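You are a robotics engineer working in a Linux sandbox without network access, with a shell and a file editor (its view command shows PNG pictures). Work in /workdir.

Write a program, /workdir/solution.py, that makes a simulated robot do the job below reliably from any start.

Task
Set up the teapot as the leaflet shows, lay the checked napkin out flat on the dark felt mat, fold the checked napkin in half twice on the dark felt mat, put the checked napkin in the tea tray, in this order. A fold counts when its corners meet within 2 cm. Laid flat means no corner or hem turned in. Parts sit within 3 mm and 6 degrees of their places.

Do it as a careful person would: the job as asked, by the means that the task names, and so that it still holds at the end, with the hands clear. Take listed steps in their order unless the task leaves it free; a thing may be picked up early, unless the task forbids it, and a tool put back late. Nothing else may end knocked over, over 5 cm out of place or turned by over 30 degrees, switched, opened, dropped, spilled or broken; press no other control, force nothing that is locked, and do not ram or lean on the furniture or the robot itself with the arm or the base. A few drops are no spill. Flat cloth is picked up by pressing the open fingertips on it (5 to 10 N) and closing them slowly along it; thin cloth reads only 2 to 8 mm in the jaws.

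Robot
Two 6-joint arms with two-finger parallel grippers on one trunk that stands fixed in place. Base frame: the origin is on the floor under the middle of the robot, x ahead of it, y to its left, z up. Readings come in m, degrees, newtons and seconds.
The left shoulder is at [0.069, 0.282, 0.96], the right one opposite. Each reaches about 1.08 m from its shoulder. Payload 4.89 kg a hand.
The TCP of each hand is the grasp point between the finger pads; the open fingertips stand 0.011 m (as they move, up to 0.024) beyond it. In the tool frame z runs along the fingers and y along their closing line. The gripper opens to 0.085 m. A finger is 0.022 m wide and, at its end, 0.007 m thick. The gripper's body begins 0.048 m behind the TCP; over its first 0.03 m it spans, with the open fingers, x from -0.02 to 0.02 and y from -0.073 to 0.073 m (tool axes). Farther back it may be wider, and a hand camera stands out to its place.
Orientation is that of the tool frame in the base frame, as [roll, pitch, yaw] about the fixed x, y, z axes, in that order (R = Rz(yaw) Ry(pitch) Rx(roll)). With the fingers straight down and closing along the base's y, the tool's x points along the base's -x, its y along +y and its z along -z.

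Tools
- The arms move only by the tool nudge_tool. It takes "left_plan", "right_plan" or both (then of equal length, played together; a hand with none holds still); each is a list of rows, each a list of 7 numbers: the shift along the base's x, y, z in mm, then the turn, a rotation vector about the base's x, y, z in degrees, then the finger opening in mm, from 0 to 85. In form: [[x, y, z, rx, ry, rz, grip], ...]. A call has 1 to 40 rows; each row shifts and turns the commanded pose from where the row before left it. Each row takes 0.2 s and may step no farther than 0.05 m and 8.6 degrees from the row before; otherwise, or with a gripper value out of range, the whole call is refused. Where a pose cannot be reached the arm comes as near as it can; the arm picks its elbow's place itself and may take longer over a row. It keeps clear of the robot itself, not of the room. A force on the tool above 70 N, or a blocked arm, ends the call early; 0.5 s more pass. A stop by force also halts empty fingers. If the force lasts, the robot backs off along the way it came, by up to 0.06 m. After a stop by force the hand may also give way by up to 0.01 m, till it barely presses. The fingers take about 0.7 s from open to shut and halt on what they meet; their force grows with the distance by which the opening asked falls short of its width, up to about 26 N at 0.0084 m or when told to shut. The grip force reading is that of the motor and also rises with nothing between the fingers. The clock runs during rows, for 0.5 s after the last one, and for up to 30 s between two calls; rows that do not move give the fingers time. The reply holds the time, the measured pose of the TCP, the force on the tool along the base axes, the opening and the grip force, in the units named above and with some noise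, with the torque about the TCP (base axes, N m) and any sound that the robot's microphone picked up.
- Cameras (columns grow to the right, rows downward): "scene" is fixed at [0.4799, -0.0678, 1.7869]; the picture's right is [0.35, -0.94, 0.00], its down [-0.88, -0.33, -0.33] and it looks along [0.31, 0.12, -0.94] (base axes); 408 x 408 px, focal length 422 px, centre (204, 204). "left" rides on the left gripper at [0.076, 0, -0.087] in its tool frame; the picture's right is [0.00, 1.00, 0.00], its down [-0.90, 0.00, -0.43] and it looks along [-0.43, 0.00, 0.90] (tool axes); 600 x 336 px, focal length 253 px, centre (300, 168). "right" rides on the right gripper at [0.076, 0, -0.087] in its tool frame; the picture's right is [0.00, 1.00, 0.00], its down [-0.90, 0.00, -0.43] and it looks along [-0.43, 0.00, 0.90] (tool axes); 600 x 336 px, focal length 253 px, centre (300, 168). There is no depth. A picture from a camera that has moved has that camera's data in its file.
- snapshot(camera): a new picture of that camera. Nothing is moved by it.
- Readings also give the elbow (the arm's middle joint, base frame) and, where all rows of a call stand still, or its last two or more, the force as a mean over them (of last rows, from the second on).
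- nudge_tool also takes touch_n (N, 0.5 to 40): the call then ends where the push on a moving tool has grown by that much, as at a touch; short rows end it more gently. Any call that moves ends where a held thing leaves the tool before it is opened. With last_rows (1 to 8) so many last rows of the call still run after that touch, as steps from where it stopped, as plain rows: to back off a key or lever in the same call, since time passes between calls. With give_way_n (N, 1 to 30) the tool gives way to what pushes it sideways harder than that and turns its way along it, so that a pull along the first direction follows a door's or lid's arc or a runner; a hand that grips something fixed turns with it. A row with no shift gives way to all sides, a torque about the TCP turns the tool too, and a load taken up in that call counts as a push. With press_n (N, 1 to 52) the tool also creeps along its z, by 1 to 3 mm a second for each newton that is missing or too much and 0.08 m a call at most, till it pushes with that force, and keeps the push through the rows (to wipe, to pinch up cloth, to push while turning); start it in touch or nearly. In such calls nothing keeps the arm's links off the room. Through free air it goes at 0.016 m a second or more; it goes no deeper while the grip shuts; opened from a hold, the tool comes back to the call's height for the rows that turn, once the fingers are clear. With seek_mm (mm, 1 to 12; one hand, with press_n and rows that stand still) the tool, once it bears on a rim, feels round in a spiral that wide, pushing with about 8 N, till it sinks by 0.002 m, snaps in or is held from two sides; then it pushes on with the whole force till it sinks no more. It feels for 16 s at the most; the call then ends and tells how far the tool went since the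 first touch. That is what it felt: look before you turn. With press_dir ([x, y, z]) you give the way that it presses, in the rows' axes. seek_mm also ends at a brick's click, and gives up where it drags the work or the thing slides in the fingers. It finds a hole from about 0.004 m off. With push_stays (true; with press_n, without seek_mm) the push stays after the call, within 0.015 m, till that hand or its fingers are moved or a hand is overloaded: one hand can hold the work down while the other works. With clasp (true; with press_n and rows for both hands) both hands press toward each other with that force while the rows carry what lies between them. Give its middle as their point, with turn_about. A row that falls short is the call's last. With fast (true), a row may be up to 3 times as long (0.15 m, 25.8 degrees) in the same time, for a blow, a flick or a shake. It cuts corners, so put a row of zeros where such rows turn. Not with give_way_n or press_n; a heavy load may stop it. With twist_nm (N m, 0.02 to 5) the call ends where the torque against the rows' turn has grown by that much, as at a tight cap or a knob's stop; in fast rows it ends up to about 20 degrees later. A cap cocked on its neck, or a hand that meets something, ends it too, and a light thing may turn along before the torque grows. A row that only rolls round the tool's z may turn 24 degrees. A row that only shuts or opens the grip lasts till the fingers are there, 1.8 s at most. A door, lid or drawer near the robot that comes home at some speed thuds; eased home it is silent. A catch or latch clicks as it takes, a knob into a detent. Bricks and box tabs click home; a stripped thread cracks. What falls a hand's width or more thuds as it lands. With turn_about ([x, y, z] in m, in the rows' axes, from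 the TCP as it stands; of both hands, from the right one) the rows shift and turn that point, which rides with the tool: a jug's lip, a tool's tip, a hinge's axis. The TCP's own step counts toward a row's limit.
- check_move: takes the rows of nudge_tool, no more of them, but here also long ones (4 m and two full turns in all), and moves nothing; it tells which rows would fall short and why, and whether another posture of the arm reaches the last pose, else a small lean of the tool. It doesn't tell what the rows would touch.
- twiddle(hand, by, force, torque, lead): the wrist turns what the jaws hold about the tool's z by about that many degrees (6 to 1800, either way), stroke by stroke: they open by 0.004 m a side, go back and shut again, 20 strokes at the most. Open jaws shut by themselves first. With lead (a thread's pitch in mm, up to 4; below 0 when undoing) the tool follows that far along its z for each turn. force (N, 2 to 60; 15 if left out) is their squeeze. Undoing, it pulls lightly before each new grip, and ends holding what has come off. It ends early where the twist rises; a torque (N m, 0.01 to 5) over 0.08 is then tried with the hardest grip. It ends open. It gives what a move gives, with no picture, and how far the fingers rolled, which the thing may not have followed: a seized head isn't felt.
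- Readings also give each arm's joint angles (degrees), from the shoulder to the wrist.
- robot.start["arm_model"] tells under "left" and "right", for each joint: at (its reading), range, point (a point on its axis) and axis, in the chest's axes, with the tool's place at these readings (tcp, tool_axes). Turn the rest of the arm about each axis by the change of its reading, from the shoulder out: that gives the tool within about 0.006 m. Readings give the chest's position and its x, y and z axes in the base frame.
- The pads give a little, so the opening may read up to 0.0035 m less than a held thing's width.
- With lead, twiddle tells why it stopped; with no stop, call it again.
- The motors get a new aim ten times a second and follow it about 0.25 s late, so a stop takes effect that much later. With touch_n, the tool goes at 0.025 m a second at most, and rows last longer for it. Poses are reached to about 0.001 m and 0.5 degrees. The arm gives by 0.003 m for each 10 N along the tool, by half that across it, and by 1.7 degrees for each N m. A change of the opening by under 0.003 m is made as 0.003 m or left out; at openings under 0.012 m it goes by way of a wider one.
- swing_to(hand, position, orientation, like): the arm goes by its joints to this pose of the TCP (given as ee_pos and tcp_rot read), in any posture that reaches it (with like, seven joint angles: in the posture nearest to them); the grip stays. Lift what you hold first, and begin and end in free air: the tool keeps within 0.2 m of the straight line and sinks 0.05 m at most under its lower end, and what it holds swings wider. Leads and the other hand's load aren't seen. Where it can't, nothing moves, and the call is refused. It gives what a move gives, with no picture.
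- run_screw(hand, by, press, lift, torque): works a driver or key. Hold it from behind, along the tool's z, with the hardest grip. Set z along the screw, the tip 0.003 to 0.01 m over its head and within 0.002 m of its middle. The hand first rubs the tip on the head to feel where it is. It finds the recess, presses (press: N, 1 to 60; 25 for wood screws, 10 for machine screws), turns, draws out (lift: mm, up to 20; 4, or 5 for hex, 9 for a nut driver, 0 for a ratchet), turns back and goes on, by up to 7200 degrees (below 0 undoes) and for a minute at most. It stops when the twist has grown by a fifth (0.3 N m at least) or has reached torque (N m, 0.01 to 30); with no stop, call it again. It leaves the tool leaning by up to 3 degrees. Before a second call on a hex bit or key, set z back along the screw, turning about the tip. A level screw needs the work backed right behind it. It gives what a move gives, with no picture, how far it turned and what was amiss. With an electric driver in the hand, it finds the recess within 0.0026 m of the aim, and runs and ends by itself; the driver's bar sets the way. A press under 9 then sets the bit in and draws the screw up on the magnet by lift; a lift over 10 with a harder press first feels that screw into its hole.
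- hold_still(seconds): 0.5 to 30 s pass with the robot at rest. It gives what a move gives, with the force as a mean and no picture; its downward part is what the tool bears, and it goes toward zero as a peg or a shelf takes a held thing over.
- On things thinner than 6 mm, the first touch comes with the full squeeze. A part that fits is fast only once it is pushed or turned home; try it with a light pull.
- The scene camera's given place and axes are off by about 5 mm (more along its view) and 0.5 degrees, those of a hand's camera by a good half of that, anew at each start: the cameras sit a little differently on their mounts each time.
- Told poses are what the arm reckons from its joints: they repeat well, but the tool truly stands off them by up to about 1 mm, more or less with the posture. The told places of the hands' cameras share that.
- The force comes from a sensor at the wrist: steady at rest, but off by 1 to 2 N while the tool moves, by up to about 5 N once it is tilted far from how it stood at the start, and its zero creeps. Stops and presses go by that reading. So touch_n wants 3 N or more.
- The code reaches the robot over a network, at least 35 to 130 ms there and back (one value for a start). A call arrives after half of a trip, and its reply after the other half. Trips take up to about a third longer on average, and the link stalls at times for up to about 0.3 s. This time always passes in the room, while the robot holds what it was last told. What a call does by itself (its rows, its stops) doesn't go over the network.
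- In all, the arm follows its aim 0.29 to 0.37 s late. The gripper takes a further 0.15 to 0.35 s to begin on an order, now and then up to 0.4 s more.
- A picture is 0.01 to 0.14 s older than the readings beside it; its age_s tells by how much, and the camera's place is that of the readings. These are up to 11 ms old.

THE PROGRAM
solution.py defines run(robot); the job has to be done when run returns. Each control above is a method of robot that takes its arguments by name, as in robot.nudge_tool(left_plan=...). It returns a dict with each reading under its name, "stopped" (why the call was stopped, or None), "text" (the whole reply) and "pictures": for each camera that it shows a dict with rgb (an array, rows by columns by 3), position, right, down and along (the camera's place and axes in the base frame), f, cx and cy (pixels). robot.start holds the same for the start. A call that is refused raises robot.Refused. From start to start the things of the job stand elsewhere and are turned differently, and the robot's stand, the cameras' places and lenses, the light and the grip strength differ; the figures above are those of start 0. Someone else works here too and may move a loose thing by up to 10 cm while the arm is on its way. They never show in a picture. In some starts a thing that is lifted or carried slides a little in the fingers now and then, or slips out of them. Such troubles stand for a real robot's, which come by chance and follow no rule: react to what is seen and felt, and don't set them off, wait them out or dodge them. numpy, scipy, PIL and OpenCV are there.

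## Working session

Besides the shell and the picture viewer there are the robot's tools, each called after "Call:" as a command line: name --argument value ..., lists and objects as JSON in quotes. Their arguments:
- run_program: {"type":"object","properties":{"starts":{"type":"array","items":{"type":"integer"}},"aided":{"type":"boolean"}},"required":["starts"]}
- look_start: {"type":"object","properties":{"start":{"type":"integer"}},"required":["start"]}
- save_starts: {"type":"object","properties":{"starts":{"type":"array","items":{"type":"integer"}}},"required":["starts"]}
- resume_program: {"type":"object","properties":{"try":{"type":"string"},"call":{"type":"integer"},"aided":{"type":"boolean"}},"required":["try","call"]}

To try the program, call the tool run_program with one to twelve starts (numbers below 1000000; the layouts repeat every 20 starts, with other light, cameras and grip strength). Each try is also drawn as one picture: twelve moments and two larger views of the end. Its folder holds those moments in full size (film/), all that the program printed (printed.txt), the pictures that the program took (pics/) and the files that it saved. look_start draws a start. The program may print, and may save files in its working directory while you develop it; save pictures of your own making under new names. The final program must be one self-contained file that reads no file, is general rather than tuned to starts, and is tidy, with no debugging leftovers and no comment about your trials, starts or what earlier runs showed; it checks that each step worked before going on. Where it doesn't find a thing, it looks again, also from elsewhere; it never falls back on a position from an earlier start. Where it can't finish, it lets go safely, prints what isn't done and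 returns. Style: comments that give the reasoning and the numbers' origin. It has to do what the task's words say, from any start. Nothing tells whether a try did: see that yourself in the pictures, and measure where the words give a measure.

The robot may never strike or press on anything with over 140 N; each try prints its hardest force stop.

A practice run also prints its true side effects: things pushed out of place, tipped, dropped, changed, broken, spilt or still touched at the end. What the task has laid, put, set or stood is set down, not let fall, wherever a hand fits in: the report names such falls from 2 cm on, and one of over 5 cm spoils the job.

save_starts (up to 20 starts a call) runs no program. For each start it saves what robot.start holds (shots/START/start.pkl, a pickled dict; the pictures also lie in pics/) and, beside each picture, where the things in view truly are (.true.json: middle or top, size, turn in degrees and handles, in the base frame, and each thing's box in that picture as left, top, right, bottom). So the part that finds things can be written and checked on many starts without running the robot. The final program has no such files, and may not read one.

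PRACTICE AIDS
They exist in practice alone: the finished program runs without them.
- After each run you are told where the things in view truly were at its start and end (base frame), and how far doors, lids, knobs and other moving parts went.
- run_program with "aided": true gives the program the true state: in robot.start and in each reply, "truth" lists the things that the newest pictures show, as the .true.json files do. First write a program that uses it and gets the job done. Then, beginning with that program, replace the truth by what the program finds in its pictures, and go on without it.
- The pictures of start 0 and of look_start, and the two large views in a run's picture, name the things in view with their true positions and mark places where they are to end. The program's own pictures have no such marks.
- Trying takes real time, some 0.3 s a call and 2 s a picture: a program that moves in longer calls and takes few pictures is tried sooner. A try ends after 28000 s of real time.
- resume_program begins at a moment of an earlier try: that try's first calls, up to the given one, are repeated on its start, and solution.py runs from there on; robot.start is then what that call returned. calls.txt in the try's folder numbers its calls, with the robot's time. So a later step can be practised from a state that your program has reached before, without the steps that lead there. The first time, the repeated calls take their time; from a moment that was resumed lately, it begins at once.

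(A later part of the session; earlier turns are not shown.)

```bash
cd /workdir/dev; cat p5_sheet.py; cat p6_napkin.py
```

```text
# ---------------------------------------------------------------- seeing the napkin
# Measured on the napkin lying flat: a 278 mm square with seven stripes each way, 12 mm wide.
# The outer stripes run 14 mm from two neighbouring hems and 25 mm from the other two.

NAPKIN = 278 * MM
MARGINS = (14.3, 25.5)


class Corner:
    """A point of the outline; `inward` halves its angle. `score` (up to 1) tells how well the
    stripes there fit a true corner, and `even` whether both its hems have the same margin:
    going round the napkin, even and uneven corners take turns."""

    def __init__(self, p, inward, score=0.0, even=None):
        self.p, self.inward, self.score, self.even = p, inward, score, even

    @property
    def true(self):
        return self.score > 0.75


def corner_patterns(steps):
    """How red a corner is along its two hems, for each pair of margins and small errors in them."""
    def stripes(margin):
        return ramp(np.abs(wrap(steps - margin, NAPKIN / MM / 7)), 8, 4)

    patterns, evens = [], []
    for a, b, off_a, off_b in itertools.product(MARGINS, MARGINS, (-2.5, 0, 2.5), (-2.5, 0, 2.5)):
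        pattern = np.add.outer(stripes(a + off_a), stripes(b + off_b)).ravel()
        patterns.append(unit(pattern - pattern.mean()))
        evens.append(a == b)
    return np.array(patterns), evens


class Sheet:
    """The napkin in one picture, redrawn in 1 mm cells as seen from straight above."""

    STEPS = np.arange(3, 37, 1.5)
    PATTERNS, EVENS = corner_patterns(STEPS)

    def __init__(self, view, low, high, z):
        self.view, self.low, self.z = view, np.array(low[:2]), z
        x, y = np.meshgrid(np.arange(low[0], high[0], MM), np.arange(low[1], high[1], MM), indexing="ij")
        pixels = view.pixel(np.dstack([x, y, np.full(x.shape, z)]))
        # Tints (red, blue) against the felt: cream (0.06, -0.13), stripe (0.22, -0.14), table
        # (-0.14, -0.18), tray (0.21, -0.35). Glare washes them out, but only the cloth glares in red.
        red, blue = view.tint()
        fit = np.maximum(ramp(red - blue, 0.07, 0.19) * ramp(blue, -0.29, -0.21),
                         ramp(view.smooth[..., 0], 215, 235) * ramp(blue, -0.2, -0.12) * ramp(red, -0.08, -0.03))
        blind = cv2.dilate(view.hidden().astype(np.uint8), np.ones((5, 5)))
        self.blind = view.sample(blind, pixels) > 0
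        self.red = np.clip(view.sample(red.astype(np.float32), pixels), 0.06, 0.4)
        cloth = (view.sample(fit.astype(np.float32), pixels) > 0.5) & ~self.blind
        cloth = ndimage.binary_fill_holes(ndimage.binary_closing(ndimage.binary_opening(cloth), iterations=2))
        labels, count = ndimage.label(cloth)
        # Only the napkin has both cream and deep red in it.
        cream, crossings = (np.bincount(labels[part], minlength=count + 2)[1:] for part in (self.red < 0.12, self.red > 0.3))
        likeness = np.minimum(cream / 10, crossings)
        self.found = likeness.max() > 60
        self.mask = labels == likeness.argmax() + 1
        if self.found:
            line = max(cv2.findContours(self.mask.astype(np.uint8), cv2.RETR_EXTERNAL, cv2.CHAIN_APPROX_NONE)[0], key=len)
            self.outline = self.points(line[:, 0, ::-1])
            self.middle = self.points(np.argwhere(self.mask)).mean(0)
            self.share = self.mask.sum() * MM ** 2 / NAPKIN ** 2
            unseen = ndimage.binary_dilation(np.pad(self.blind[1:-1, 1:-1], 1, constant_values=True), iterations=3)
            self.cut = unseen[line[:, 0, 1], line[:, 0, 0]]

    def points(self, cells):
        return np.c_[self.low + cells * MM, np.full(len(cells), self.z)]

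    def values(self, image, points):
        return ndimage.map_coordinates(image.astype(np.float32), ((points[..., :2] - self.low) / MM).T, order=1).T

    def corners(self):
        """The outline's sharp outward bends, the likeliest true corner first."""
        run = np.r_[0, np.cumsum(np.linalg.norm(np.diff(self.outline, axis=0), axis=1))]
        index = np.searchsorted(run, np.arange(0, run[-1], MM))
        line, cut = ndimage.gaussian_filter1d(self.outline[index], 1.0, axis=0, mode="wrap"), self.cut[index]
        back, ahead = unit(np.roll(line, 14, 0) - line), unit(np.roll(line, -14, 0) - line)
        sharp = (back * ahead).sum(1)
        peaks = (sharp == ndimage.maximum_filter1d(sharp, 21, mode="wrap")) & (sharp > -0.65)
        found = []
        for peak in np.flatnonzero(peaks & ~ndimage.maximum_filter1d(cut, 25, mode="wrap")):
            inward = unit(back[peak] + ahead[peak])
            if self.values(self.mask, line[peak, None] + 4 * MM * inward)[0] < 0.5:
                continue
            best = Corner(line[peak], inward)
            for length in (16, 28):  # a hem may soon vanish under another layer
                sides = [line.take(peak + way * np.arange(4, length), axis=0, mode="wrap") for way in (-1, 1)]
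                hems = [unit(side[-4:].mean(0) - side[:4].mean(0)) for side in sides]
                if abs(hems[0] @ hems[1]) > 0.45:
                    continue
                back_to_tip = np.linalg.lstsq(np.c_[hems[0], -hems[1]], sides[1].mean(0) - sides[0].mean(0), rcond=None)[0]
                tip = sides[0].mean(0) + back_to_tip[0] * hems[0]
                patch = tip + MM * (self.STEPS[:, None, None] * hems[0] + self.STEPS[None, :, None] * hems[1])
                red = (self.values(self.red, patch) * self.values(self.mask, patch)).ravel()
                scores = self.PATTERNS @ unit(red - red.mean()) - 20 * max(apart(tip, line[peak]) - 3 * MM, 0)
                if scores.max() > best.score:
                    best = Corner(tip, unit(hems[0] + hems[1]), scores.max(), self.EVENS[scores.argmax()])
            found.append(best)
        return sorted(found, key=lambda corner: -corner.score)

    def box(self):
        """The tightest rectangle round the outline: its frame, with x along the shorter side,
        and its half sides."""
        middle, sides, angle = cv2.minAreaRect((self.outline[:, :2] / MM).astype(np.float32))
        return upright(at(np.array(middle) * MM, self.z), angle + 90 * (sides[0] > sides[1])), np.sort(sides) * MM / 2


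# ---------------------------------------------------------------- handling the napkin

class Setback(Exception):
    """The napkin got away or does not lie as it should; it is put down and looked at anew."""


def tips(hand):
    return hand.pose.out((0, 0, tip_reach(hand.opening)))


def tilted(pose, degrees, yaw):
    """A shut tool's pose swung about its fingertips, so that they point `degrees` more toward `yaw`."""
    tip = pose.out((0, 0, tip_reach(0)))
    R = turned(-degrees * toward(yaw + 90)) @ pose.R
    return Pose(tip - tip_reach(0) * R[:, 2], R)


class Napkin:
    """Flattens, folds and stows the napkin.

    A grip on cloth bears under 3 N, so nothing is pulled taut by force: the hands keep to
    distances that the cloth is known to span.
    """

    def __init__(self, table):
        self.table, self.rig = table, table.rig
        self.left, self.right = self.hands = table.rig.hands
        self.mat = table.place[MAT]

    # -- looking

    def sheet(self, view, middle, radius, hand=None):
        low = np.maximum(middle[:2] - radius, (self.table.front, -np.inf))
        high = np.minimum(middle[:2] + radius, (self.mat.p[0] + (MAT_HALF + 70) * MM, np.inf))
        return Sheet(view, low, high, self.table.ground(middle, hand) + 2 * MM)

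    def find(self):
        """Where the napkin lies, from the scene camera or else from the hands' cameras."""
        self.table.park()
        sheet = self.sheet(self.table.scene(), self.mat.p, 0.75)
        for aside in (0, 0.35, -0.3):
            if not sheet.found:
                sheet = self.look(self.mat.p + (0, aside, 0))
        if not sheet.found:
            raise Stuck("the napkin is not to be seen")
        return sheet.middle

    def look(self, middle, height=0.42, hand=None):
        """The napkin from above; the fingers leave 0.8 times the camera's height free."""
        def pose(lean):
            eye = at(middle, self.mat.p[2] + height) - height * np.tan(np.radians(14 + lean)) * toward(0)
            return tool(eye - tool((0, 0, 0), 0, lean).out(CAMERA.p), 0, lean)

        if hand is None:
            hand = max(self.hands, key=lambda hand: hand.slack(pose(0)))
            self.table.park(*(other for other in self.hands if other is not hand))
        hand.grip = OPEN
        self.table.travel(hand, next((pose(lean) for lean in (-8, 0, 10) if hand.reaches(pose(lean))), pose(20)))
        hand.set_grip(OPEN)
        sheet = self.sheet(hand.view(), middle, 0.35, hand)
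        seen("look", sheet)
        return sheet

    def survey(self):
        sheet = self.look(self.find())
        if not sheet.found:
            raise Setback("the napkin is not where it was")
        return sheet

    # -- gripping

    def holds(self, hand):
        """Empty jaws read 0, a pinched single layer about 2 mm."""
        return hand.grip == 0 and hand.opening > 0.8

    def pinch_pose(self, hand, point, yaw, span):
        """The most upright pose with the open fingertips round `point` that the hand reaches, or None."""
        azimuth = heading(point - hand.base) + 10 * hand.side
        yaw = azimuth + np.clip(wrap(yaw - azimuth), -150, 150)  # the wrist's stop
        away = 1 if abs(yaw - azimuth) < 90 else -1
        for lean in range(0, 31, 5):
            pose = tips_at(at(point, self.table.ground(point, hand) + 11 * MM * np.sin(np.radians(lean))), span, yaw, away * lean)
            if hand.reaches(pose, pose.raised(0.08)) and \
                    self.table.clearance(pose.out(gripper_points(span)), self.table.posts()) > 3 * MM:
                return pose
        return None

    def pinch(self, poses, span, press=7.0, still=None):
        """Presses the open fingertips on the cloth and closes them along it.

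        `still` gives for a hand the direction of the finger that is to stay where it is. The
        last 17 mm are closed lifted: fingers that rub on the felt never reach their full squeeze.
        """
        self.rig.set_grips({hand: span for hand in poses})
        self.rig.go({hand: [pose.raised(max(hand.pose.p[2] - pose.p[2], 0.05)), pose.raised(0.05)]
                     for hand, pose in poses.items()})
        self.rig.go({hand: [pose.raised(4 * MM)] for hand, pose in poses.items()}, speed=0.08, rest=1)
        widths = np.linspace(span, 17, int((span - 17) / 4) + 1)
        plans = {}
        for hand, pose in poses.items():
            drift = pose.R[:, 1] * np.sign(pose.R[:, 1] @ still[hand]) if still else np.zeros(3)
            plans[hand] = [[0] * 6 + [span]] * 5 + [[*drift * (widths[0] - widths[1]) / 2, 0, 0, 0, width]
                                                    for width in widths[1:]] + [[0] * 6 + [17]] * 3
            hand.grip = 0
        self.rig.nudge(plans, press_n=press, press_dir=[0, 0, -1])
        self.rig.nudge({hand: [[0, 0, 4, 0, 0, 0, 17], [0] * 6 + [17]] for hand in poses})
        self.shut(*poses)
        return all(self.holds(hand) for hand in poses)

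    def shut(self, *hands):
        for _ in range(2):  # a call ends early when one of two hands comes up empty
            if not self.rig.nudge({hand: [[0] * 7] for hand in hands}):
                break
        note("shut", [(hand.name, round(hand.opening, 1), self.rig.reading[hand.name + "_gripper_force"]) for hand in hands])

    def take_corner(self, hand, corner, slack=None):
        """Pinches a corner into a ridge along its diagonal, after a look from close by.

        `slack` points along a hem that the other hand holds: the finger on that side stays put.
        """
        for span, inset, press in ((45, 26, 7), (55, 32, 10), (45, 20, 10)):
            pose = self.pinch_pose(hand, corner.p + inset * MM * corner.inward, heading(corner.inward), span)
            if pose is None:
                break
            hand.set_grip(OPEN)
            self.table.travel(hand, pose.raised(0.08))
            sheet = self.sheet(hand.view(), corner.p, 0.12, hand)
            seen("close", sheet)
            near = [other for other in sheet.corners() if apart(other.p, corner.p) < 0.03] if sheet.found else []
            if near:
                corner = max(near, key=lambda other: other.score - apart(other.p, corner.p) / 0.03)
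            elif sheet.values(sheet.mask, (corner.p + inset * MM * corner.inward)[None])[0] < 0.5:
                break
            pose = self.pinch_pose(hand, corner.p + inset * MM * corner.inward, heading(corner.inward), span) or pose
            if self.pinch({hand: pose}, span, press, None if slack is None else {hand: slack}):
                return corner
            self.let_go(hand)
        raise Setback("a corner could not be pinched up")

    def carry(self, paths, speed=0.12, **how):
        """Moves the hands that hold the napkin, and makes sure that they still do."""
        for hand, path in paths.items():
            if not hand.reaches(*path, spare=0):
                note("REACH", hand.name, [round(hand.slack(p), 3) for p in path])
        stopped = self.rig.go(paths, speed=speed, rest=1, **how)
        if stopped or not all(self.holds(hand) for hand in paths):
            note("lost", stopped, [hand.opening for hand in self.hands])
            raise Setback("the napkin slipped")

    def let_go(self, *hands, opening=40):
        self.rig.nudge({hand: [[0] * 6 + [width] for width in (*range(14, opening, 7), opening, opening)] for hand in hands})
        for hand in hands:
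            hand.grip = opening
        self.rig.go({hand: [backed(hand.pose, 0.06)] for hand in hands}, speed=0.08)

    def put_down(self):
        """Sets down whatever the hands still hold, over the mat's left half, and lets go."""
        holding = [hand for hand in self.hands if self.holds(hand)]
        idle = [hand for hand in self.hands if hand not in holding]
        if idle:
            self.let_go(*idle)
            self.table.park(*idle)
        for hand in holding if len(holding) == 1 and tips(holding[0])[2] > self.mat.p[2] + 0.03 else ():
            low = tips_at(at(self.mat.p + (-0.08, 0.06, 0), self.table.level[hand] + 0.02), 0, yaw_and_swing(hand.pose)[0])
            hand.go(low.moved(0.04 * toward(0)).raised(max(hand.pose.p[2] - low.p[2], 0.2)), low, speed=0.12)
        if len(holding) == 2:
            self.rig.go({hand: [hand.pose.raised(min(0, self.mat.p[2] + 0.02 - tips(hand)[2]))] for hand in holding}, speed=0.08)
        if holding:
            self.let_go(*holding)

    # -- laying it flat

    def is_flat(self, sheet):
        """A full square with four true corners, on the mat; a turned-in hem or corner leaves a gap."""
        frame, half = sheet.box()
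        gap = (half - np.abs(frame.into(sheet.outline)[:, :2])).min(1).max()
        inside = np.abs(self.mat.into(sheet.outline)[:, :2]).max() < (MAT_HALF + 2) * MM
        corners = sum(corner.true for corner in sheet.corners())
        note("flat?", sheet.share, half * 2, gap, inside, corners, frame.yaw, sheet.cut.sum())
        return sheet.share > 0.96 and half[0] > NAPKIN / 2 - 4 * MM and gap < 14 * MM and inside and corners == 4

    def hem(self, sheet):
        """Two neighbouring true corners (left, right) that the hands can take side by side, or None."""
        pairs = []
        for a, b in itertools.permutations([corner for corner in sheet.corners() if corner.true], 2):
            line = a.p - b.p
            askew = max(abs(abs(wrap(heading(a.inward) - heading(-line))) - 45), abs(abs(wrap(heading(b.inward) - heading(line))) - 45))
            poses = [self.pinch_pose(hand, corner.p + 0.026 * corner.inward, heading(corner.inward), 45)
                     for hand, corner in zip(self.hands, (a, b))]
            if a.even != b.even and 0.22 < apart(a.p, b.p) < 0.3 and abs(heading(line) - 90) < 50 and all(poses) \
                    and np.cross(line, a.inward)[2] * np.cross(line, b.inward)[2] > 0 and askew < 35:
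                pairs.append((askew / 20 + abs(apart(a.p, b.p) - NAPKIN) / 0.02 + (a.p[0] + b.p[0]) / 0.4, a, b))
        return min(pairs, key=lambda pair: pair[0])[1:] if pairs else None

    def flatten(self):
        """Lays the napkin out by one hem after another; the part that trails always comes out smooth."""
        for _ in range(8):
            sheet = self.survey()
            if self.is_flat(sheet):
                return sheet
            hem = self.hem(sheet)
            if hem:
                a = self.take_corner(self.left, hem[0], hem[1].p - hem[0].p)
                self.take_corner(self.right, hem[1], a.p - hem[1].p)
                self.lay(1 if a.inward @ np.cross(a.p - hem[1].p, UP) > 0 else -1, 45, 0.218)
            else:
                self.lay(-1, 0, self.take_two(sheet))
        raise Stuck("the napkin does not lie flat")

    def take_two(self, sheet):
        """Gets two corners of a crumpled napkin into the hands; returns how far apart they may be.

        Hung from a corner and drawn out on the table it makes a kite, with the next two
        corners a hem's length from the head.
        """
        def reached(hand, corner):
            return self.pinch_pose(hand, corner.p + 0.026 * corner.inward, heading(corner.inward), 45) is not None

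        corners = [corner for corner in sheet.corners() if reached(self.left, corner)]
        if not corners:
            self.fetch(sheet)
        self.table.park(self.right)
        # What sticks out farthest is more often a corner than a fold.
        self.take_corner(self.left, max(corners, key=lambda corner: corner.score + apart(corner.p, sheet.middle) / 0.3))
        for yaw in (-90, 0, 90):  # each turn of the wrist lays another side up
            self.draw_out(yaw)
            head = tips(self.left)
            sheet = self.look(head - 0.27 * toward(90), 0.34, self.right)
            corners = [corner for corner in (sheet.corners() if sheet.found else ())
                       if corner.true and 0.2 < apart(corner.p, head) < 0.285 and reached(self.right, corner)]
            if corners:
                self.carry({self.left: [self.left.pose.moved(-0.025 * toward(90))]})
                corner = self.take_corner(self.right, corners[0])
                return min(apart(corner.p, head) - 0.035, 0.218)
            self.table.park(self.right)
        raise Setback("no second corner shows")

    def fetch(self, sheet):
        """Brings the napkin onto the mat from where the left hand cannot get at it."""
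        inner = ndimage.distance_transform_edt(sheet.mask)
        point = sheet.points(np.argwhere(inner == inner.max()))[0]
        for hand in self.right, self.left:
            pose = self.pinch_pose(hand, point, heading(point - hand.base), 55)
            if pose:
                self.table.park(*(other for other in self.hands if other is not hand))
                self.table.travel(hand, pose.raised(0.08))
                if self.pinch({hand: pose}, 55):
                    self.carry({hand: [hand.pose.moved((-0.05, 0, 0.25))]})
                raise Setback("the napkin lay out of reach")
        raise Stuck("no hand reaches the napkin")

    def draw_out(self, yaw):
        """Hangs the napkin from the left hand and lays it along the table's front, its head to the left."""
        hand = self.left

        def pose(y, height, tilt):
            point = (self.table.front + 0.12, hand.base[1] + y, self.table.level[hand] + height)
            return tilted(tips_at(point, 0, yaw), tilt, -90)

        start = hand.pose
        self.carry({hand: [start.raised(0.08), between(start, pose(-0.3, 0.4, 0), [0.6])[0].raised(0.15), pose(-0.52, 0.4, 20)]})
        self.carry({hand: [pose(-0.5, 0.36, 20), pose(-0.36, 0.27, 20), pose(-0.17, 0.05, 20), pose(-0.08, 0.015, 20)]})

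    def lay(self, way, splay, spacing):
        """Hangs the napkin from both hands and lays it on the mat, trailing toward x times `way`.

        splay: the angle between the held hem and the pinched ridges.
        """
        def poses(*stops):
            paths = {}
            for hand in self.hands:
                paths[hand] = []
                for x, height, narrow in stops:
                    point = at(self.mat.p + (way * x - 0.014, hand.side * (spacing - narrow) / 2, 0), self.table.level[hand] + height)
                    pose = tips_at(point, 0, -hand.side * (90 - way * splay))
                    least = 40 * ramp(point[0] - self.mat.p[0], -0.1, 0.15) * (height > 0.1)
                    paths[hand].append(next((tilted(pose, tilt, 0) for tilt in np.arange(least, 50, 5)
                                             if hand.reaches(tilted(pose, tilt, 0), tilted(pose, tilt, 0).raised(0.05))), pose))
            return paths

        inward = unit(at(tips(self.right) - tips(self.left), 0)) * 0.012
        self.carry({hand: [hand.pose.moved(hand.side * inward + 0.06 * UP)] for hand in self.hands}, speed=0.08)
        self.carry(poses((0, 0.28, 0.03), (0.18, 0.28, 0)))
        self.carry(poses((0.165, 0.25, 0), (0.075, 0.18, 0), (-0.075, 0.04, 0), (-0.11, 0.012, 0), (-0.112, 0.003, 0)))
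        if splay:
            # The pinch in reverse: pressed on the cloth, the fingers smooth their ridges out.
            outward = {hand: unit((-way, hand.side, 0)) for hand in self.hands}
            self.rig.nudge({hand: [[0] * 7] * 4 + [[*outward[hand] * step / 2, 0, 0, 0, width] for step, width in
                                                   zip([13] + [4] * 8 + [0, 0], [*range(13, 46, 4), 45, 45])] for hand in self.hands},
                           press_n=4, press_dir=[0, 0, -1])
            for hand in self.hands:
                hand.grip = 45
            self.rig.go({hand: [backed(hand.pose, 0.06)] for hand in self.hands}, speed=0.08)
        else:
            self.let_go(*self.hands)

    # -- folding

    def drape(self, middle, yaw):
        """Lifts the ridge that the hands hold, so that the two halves hang against each other, and
        lays them round `middle`, trailing toward `yaw`."""
        ends = [tips(hand) for hand in self.hands]
        bar = upright(np.mean(ends, axis=0), heading(ends[0] - ends[1]) - 90)
        holds = {hand: bar.inverse() @ hand.pose.raised(bar.p[2] - end[2]) for hand, end in zip(self.hands, ends)}

        def poses(place, *stops):
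            return {hand: [upright(at(place.p, self.table.level[hand]), place.yaw)
                           @ Pose((x, 0, height), turned([0, -tilt, 0])) @ hold for x, height, tilt in stops]
                    for hand, hold in holds.items()}

        place = upright(middle, yaw)
        self.carry(poses(bar, (0, 0.06, 0)), speed=0.08)
        self.carry(poses(upright((bar.p + middle) / 2, (bar.yaw + yaw) / 2), (0.02, 0.16, 15)), speed=0.1)
        self.carry(poses(place, (0.13, 0.15, 40)), speed=0.1)
        self.carry(poses(place, (0.12, 0.12, 45), (0.005, 0.025, 50), (-0.05, 0.01, 50)), speed=0.1)
        # The lower fingers lie under the fold: they stay down while the jaws open, then slide out.
        for hand in self.hands:
            hand.grip = 16
        self.rig.go({hand: [hand.pose.raised(6 * MM)] for hand in self.hands}, rest=4)
        self.rig.go({hand: [backed(hand.pose, 0.04)] for hand in self.hands}, speed=0.05)
        self.rig.go({hand: [hand.pose.raised(0.07)] for hand in self.hands})

    def folded(self, middle, length, width, height):
        """Looks at the folded napkin. Layers that are off by d widen its outline by d / 2 or more."""
        sheet = self.look(middle, height)
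        if not sheet.found or sheet.cut.any():
            sheet = self.survey()
        frame, half = sheet.box()
        note("folded?", half * 2, sheet.share, frame.yaw, frame.p)
        if not np.all(np.abs(2 * half - (width, length) - 2 * MM) < 10 * MM) or sheet.share < 0.95 * length * width / NAPKIN ** 2:
            raise Setback("the corners do not meet")
        return sheet

    def fold_once(self, sheet):
        """Pinches the middles of the side hems. The fold is laid aslant, so that the hands can
        stand side by side along the next one."""
        corners = [corner.p for corner in sheet.corners()[:4]]
        corners.sort(key=lambda point: -point[1])
        ends = np.mean(corners[:2], axis=0), np.mean(corners[2:], axis=0)
        poses = {hand: self.pinch_pose(hand, end + 0.018 * unit(other - end), heading(other - end), 45)
                 for hand, end, other in zip(self.hands, ends, ends[::-1])}
        for hand, pose in poses.items():
            self.table.travel(hand, pose.raised(0.1))
        if not self.pinch(poses, 45):
            raise Setback("a hem could not be pinched up")
        middle = self.mat.p + (-0.015, 0.02, 0)
        self.drape(middle, SLANT)
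        return self.folded(middle, NAPKIN, NAPKIN / 2, 0.36)

    def fold_twice(self, sheet):
        """Fingertips on top move only the top layer, but astride the fold they move both. So the
        right hand raises a ridge there, and the left one clamps its far end without pressing."""
        frame, half = sheet.box()
        across = frame.R[:, 0] * np.sign(frame.R[:, 0] @ toward(SLANT))
        pose = self.pinch_pose(self.right, frame.p - (half[0] - 4 * MM) * across, heading(across), 52)
        self.table.park(self.left)
        self.table.travel(self.right, pose.raised(0.08))
        if not self.pinch({self.right: pose}, 52, press=5):
            raise Setback("the fold could not be pinched up")
        low = self.right.pose
        self.carry({self.right: [low.raised(0.04), low.raised(0.015)]}, speed=0.06)
        pose = tips_at(at(tips(self.right) + 0.102 * across, self.table.level[self.left] + 0.01), 0, heading(-across), 20)
        self.left.set_grip(55)
        self.table.travel(self.left, backed(pose, 0.06).moved(0.1 * toward(90)))
        self.left.go(backed(pose, 0.06))
        self.left.go(pose, speed=0.08, rest=1)
        seen("clamp", self.sheet(self.left.view(), frame.p, 0.2, self.left))
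        self.rig.nudge({self.left: [[0] * 6 + [width] for width in range(49, 12, -6)]})
        self.left.grip = 0
        self.shut(self.left)
        middle = self.mat.p + (0.0, -0.04, 0)
        self.drape(middle, 0)
        return self.folded(middle, NAPKIN / 2, NAPKIN / 2, 0.26)

    # -- into the tray

    def stow(self, sheet):
        """Draws the napkin over the rim by the corner where all four layers are joined. Its loose
        corners trail all the way, so none gets turned under."""
        hand, tray = self.right, self.table.place[TRAY].p
        frame, half = sheet.box()
        corner = min((frame.out((x * half[0], y * half[1], 0)) for x in (1, -1) for y in (1, -1)), key=lambda p: p[0] + p[1])
        inward = unit(frame.p - corner)
        pose = self.pinch_pose(hand, corner + 0.022 * inward, heading(inward), 66)
        self.table.park(self.left)
        self.table.travel(hand, pose.raised(0.08))
        if not self.pinch({hand: pose}, 66, press=4):
            raise Setback("the folded napkin could not be pinched up")

        def stop(x, y, height, yaw):
            return tips_at(at(tray + (x, y, 0), self.table.ground(tray, hand) + height), 0, yaw, 20)

        self.carry({hand: [hand.pose.moved(0.04 * UP - 0.02 * inward), stop(-0.07, 0.115, 0.05, 65), stop(-0.06, -0.05, 0.05, 85)]}, speed=0.06)
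        seen("stow", self.sheet(hand.view(), tray, 0.2, hand))
        self.carry({hand: [stop(-0.08, -0.07, 0.035, 70), stop(-0.135, -0.07, 0.012, 45), stop(-0.14, -0.07, 0.007, 45)]}, speed=0.06)
        self.let_go(hand, opening=50)
        self.folded(tray + (-0.08, -0.01, 0), NAPKIN / 2, NAPKIN / 2, 0.28)

    def finish(self):
        for _ in range(8):
            try:
                return self.stow(self.fold_twice(self.fold_once(self.flatten())))
            except Setback as setback:
                print("starting on the napkin again:", setback)
                self.put_down()
        raise Stuck("the napkin is not folded and in the tray")


SLANT = 52.0
```

```bash
cd /workdir/dev; cat dbg.py; cat c23.py; cat e7.py; sed -n 1,60p cx.py
```

```text
np.set_printoptions(suppress=True, precision=4, linewidth=200)
def truth_of(reply):
    out = {}
    for t in reply.get("truth") or []:
        out.setdefault(t["name"] + ("_top" if "top" in t else ""), t)
    return out
def shot(rig, cam, name):
    r = rig.robot.snapshot(camera=cam)
    cv2.imwrite(f"{name}.png", r["pictures"][cam]["rgb"][:, :, ::-1])
    import pickle
    r["last"] = {k: v for k, v in rig.reading.items() if k != "pictures"}
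    pickle.dump(r, open(f"{name}.pkl", "wb"))
    return r
def state(hand, label=""):
    r = hand.rig.reading
    n = hand.name
    print(label, n, "p", hand.pose.p, "F", r[n + "_contact_force"], "T", r[n + "_ft_torque"], "w %.1f" % hand.opening, "gf", r[n + "_gripper_force"], r.get("stopped"), "t", r["time_s"])
def note(*words):
    def f(w):
        if isinstance(w, (float, np.floating)): return round(float(w), 3)
        if isinstance(w, tuple): return " ".join(str(f(x)) for x in w)
        return w
    print(*[f(w) for w in words])
def save_state(table, name="state.pkl"):
    import pickle
    rig = table.rig
    pickle.dump(dict(start=rig.robot.start if not hasattr(rig, "start0") else rig.start0, cast=rig.cast,
                     hands={h.name: (h.mount.p, h.mount.R, h.cast, table.level[h], h.grip) for h in rig.hands},
                     place={t.name: (p.p, p.R) for t, p in table.place.items()}, shift=table.scene_shift, front=table.front), open(name, "wb"))
def load_state(robot, path):
    import pickle
    d = pickle.load(open(path, "rb"))
    class Stub: start = d["start"]
    rig = Rig(Stub); rig.robot = robot; rig.start0 = d["start"]; rig.cast = d["cast"]
    rig.reading = robot.hold_still(seconds=0.5)
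    table = Table(rig)
    for h in rig.hands:
        p, R, h.cast, table.level[h], h.grip = d["hands"][h.name]; h.mount = Pose(p, R)
    things = {t.name: t for t in (MAT, TRAY, WARMER, *PARTS)}
    table.place.update({things[n]: Pose(*v) for n, v in d["place"].items()})
    table.scene_shift, table.front = d["shift"], d["front"]
    return table
def nap(rig, label, cam="scene"):
    r = shot(rig, cam, label)
    t = truth_of(r).get("checked napkin")
    print(label, None if t is None else {k: v for k, v in t.items() if k not in ("name", "box", "corners")})
    return t
_seen = [0]
_RIG = []
_snap0 = Hand.picture
def _picture(self):
    r = self.rig.robot.snapshot(camera=self.name); _RIG[:] = [r, self.rig]
    return r["pictures"][self.name]
Hand.picture = _picture
def seen(label, sh):
    import pickle
    _seen[0] += 1; name = "%02d%s" % (_seen[0], label)
    r, rig = _RIG
    t = truth_of(r).get("checked napkin")
    v = sh.view; c = sh.middle if sh.found and label != "close" else at(sh.low + np.array(sh.mask.shape) * MM / 2, sh.z)
    half = 200 if label != "close" else 100; sc = 200 / half
    s = np.arange(-half, half, 1 / sc) * MM
    X, Y = np.meshgrid(-s, -s, indexing="ij")
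    im = v.sample(v.rgb, v.pixel(np.dstack([c[0] + X, c[1] + Y, 0 * X + sh.z])))[:, :, ::-1].copy()
    def px(q): return (int((c[1] - q[1] + half * MM) / MM * sc), int((c[0] - q[0] + half * MM) / MM * sc))
    if sh.found:
        for p, cut in zip(sh.outline[::3], sh.cut[::3]): cv2.circle(im, px(p), 0, (0, 0, 255) if cut else (255, 255, 0), -1)
        for k in sh.corners():
            col = (0, 255, 0) if k.true else (0, 255, 255)
            cv2.line(im, px(k.p), px(k.p - 0.015 * k.inward), col, 2 if k.true else 1)
            if k.score > 0.4: cv2.putText(im, "%d%s" % (k.score * 100, "e" if k.even else "u"), px(k.p - 0.02 * k.inward + (0, 0.015, 0)), 0, 0.45, col, 1)
    if t and "own_corners" in t:
        K = np.array(t["own_corners"])
        for k, p in enumerate(K):
            q = v.on_level(v.pixel(p), sh.z); cv2.circle(im, px(q), 7, (255, 0, 0), 1); cv2.putText(im, str(k), px(q + (-0.012, -0.008, 0)), 0, 0.4, (255, 0, 0), 1)
        D = np.linalg.norm(K[:, None] - K, axis=2) / MM
        print(name, "t", rig.reading["time_s"], "open", t["lies_open"], "top", t["top_z"], "K", (K * 1000).round().astype(int).tolist(), "near", np.sort(D, 1)[:, 1].max().round(), "all", D.max().round())
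    cv2.imwrite(name + ".png", im)
    pickle.dump(dict(rgb=v.rgb, f=v.f, c=v.centre, cam=(v.camera.p, v.camera.R), grip=None if v.gripper is None else (v.gripper.p, v.gripper.R), opening=v.opening, cast=v.cast, low=sh.low, shape=sh.mask.shape, z=sh.z, t=t), open(name + ".pkl", "wb"))
def run(robot):
    table, rig, L, R = begin(robot)
    n = Napkin(table)
    try:
        n.stow(n.fold_twice(n.fold_once(n.flatten())))
    except (Stuck, Setback) as e:
        print("STUCK", e)
def run(robot):
    rig = Rig(robot); table = Table(rig); table.survey()
    try:
        TeaSet(table).set_up()
        save_state(table)
        print("TEA DONE", rig.reading["time_s"])
        Napkin(table).finish()
        print("ALL DONE")
    except Stuck as e:
        print("STUCK", e)
    table.park()
def st(rig, label): print(label, "w %.1f %.1f" % (rig.left.opening, rig.right.opening), "gf", rig.reading["left_gripper_force"], rig.reading["right_gripper_force"], rig.reading["stopped"], "t", rig.reading["time_s"])
def pinch(table, spots, span=45, press=7, name=None, end=17, up=4.0):
    """spots: {hand: (middle point, yaw, lean, drift)}; drift: unit vector along which the hand follows one finger"""
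    rig = table.rig
    if any(abs(h.grip - span) > 1 for h in spots): rig.set_grips({h: span for h in spots})
    g = {h: tips_at(at(p, table.ground(p, h) + 0.011 * abs(np.sin(np.radians(lean)))), span, yaw, lean) for h, (p, yaw, lean, _) in spots.items()}
    for h in g:
        if not h.reaches(g[h], g[h].raised(0.06), spare=0): print("REACH", h.name, h.slack(g[h]))
    rig.go({h: [h.pose.raised(max(0, 0.83 - h.pose.p[2])), g[h].raised(0.06)] for h in g})
    rig.go({h: [g[h].raised(0.005)] for h in g}, speed=0.1, rest=1)
    rig.go({h: [g[h].raised(0.004)] for h in g}, speed=0.02)
    for h in g:
        print("off", h.name, (h.pose.p - g[h].raised(0.004).p) / MM)
        if name: shot(rig, h.name, name + "a" + h.name[0])
    ws = list(np.linspace(span, end, int(round((span - end) / 4)) + 1))
    rig.nudge({h: [[0] * 6 + [span]] * 5 + [[*(np.array(spots[h][3]) * (a - b) / 2), 0, 0, 0, b] for a, b in zip(ws, ws[1:])] + [[0] * 6 + [end]] * 3 for h in g}, press_n=press, press_dir=[0, 0, -1])
    rig.nudge({h: [[0, 0, up, 0, 0, 0, end], [0] * 6 + [end]] for h in g})
    print("F", [h.force[2] for h in g])
    rig.nudge({h: [[0] * 7] for h in g})
    for h in g:
        h.grip = 0
        if name: shot(rig, h.name, name + "b" + h.name[0])
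    st(rig, "pinched")
def unpinch(table, outs, span=45, press=4, still=1.0, step=4):
    rig = table.rig
    ws = [0] + list(np.arange(13, span + 0.1, step))
    rig.nudge({h: [[0] * 7] * 4 + [[*(unit(o) * (b - a) / 2 * still), 0, 0, 0, b] for a, b in zip(ws, ws[1:])] + [[0] * 6 + [ws[-1]]] * 2 for h, o in outs.items()}, press_n=press, press_dir=[0, 0, -1])
    for h in outs: h.grip = ws[-1]
def top_view(table, hand, point, name, h=0.2):
    hand.set_grip(85)
    hand.go(tool(at(point, 0.743 + h) + (0.02, 0, 0), 0, -12), rest=1)
    return nap(table.rig, name, hand.name)
def pair(table, frame, *P, yaw=-90, lean=0, hands=None, **kw):
    """P: (x, z, half, tilt) in the frame; left hand's yaw, the right one mirrored"""
    rig = table.rig
    def one(h, x, z, half, tilt):
        R = turned([0, -tilt, 0]) @ tool((0, 0, 0), yaw * h.side, lean).R
        return upright(at(frame.p, table.level[h]), frame.yaw) @ Pose(np.array((x, h.side * half, z)) - tip_reach(0) * R[:, 2], R)
    paths = {h: [one(h, *p) for p in P] for h in hands or rig.hands}
    for h in paths:
        if not h.reaches(*paths[h], spare=0): print("REACH", h.name, [round(h.slack(p), 3) for p in paths[h]])
    r = rig.go(paths, **kw)
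    for h in paths:
        if np.linalg.norm(h.pose.p - paths[h][-1].p) > 0.004: print("SHORT", h.name, (h.pose.p - paths[h][-1].p) / MM)
    return r
def slip_out(table, hands, opening=16):
    rig = table.rig
    for h in hands: h.grip = opening
    rig.go({h: [h.pose.raised(opening / 2 * MM * abs(h.pose.R[2, 1]))] for h in hands}, rest=4)
    rig.go({h: [backed(h.pose, 0.04)] for h in hands}, speed=0.05)
    rig.go({h: [h.pose.raised(0.06)] for h in hands})
def begin(robot):
    table = load_state(robot, "/workdir/runs/009_start1/state.pkl"); rig = table.rig
    for h in rig.hands: h.grip = min(85, round(h.opening))
    return table, rig, rig.left, rig.right
O = np.zeros(3)
def tips(h): return h.pose.out((0, 0, tip_reach(h.opening)))
class Bar:
    def __init__(self, table, hands, yaw):
        self.table, self.rig = table, table.rig
```

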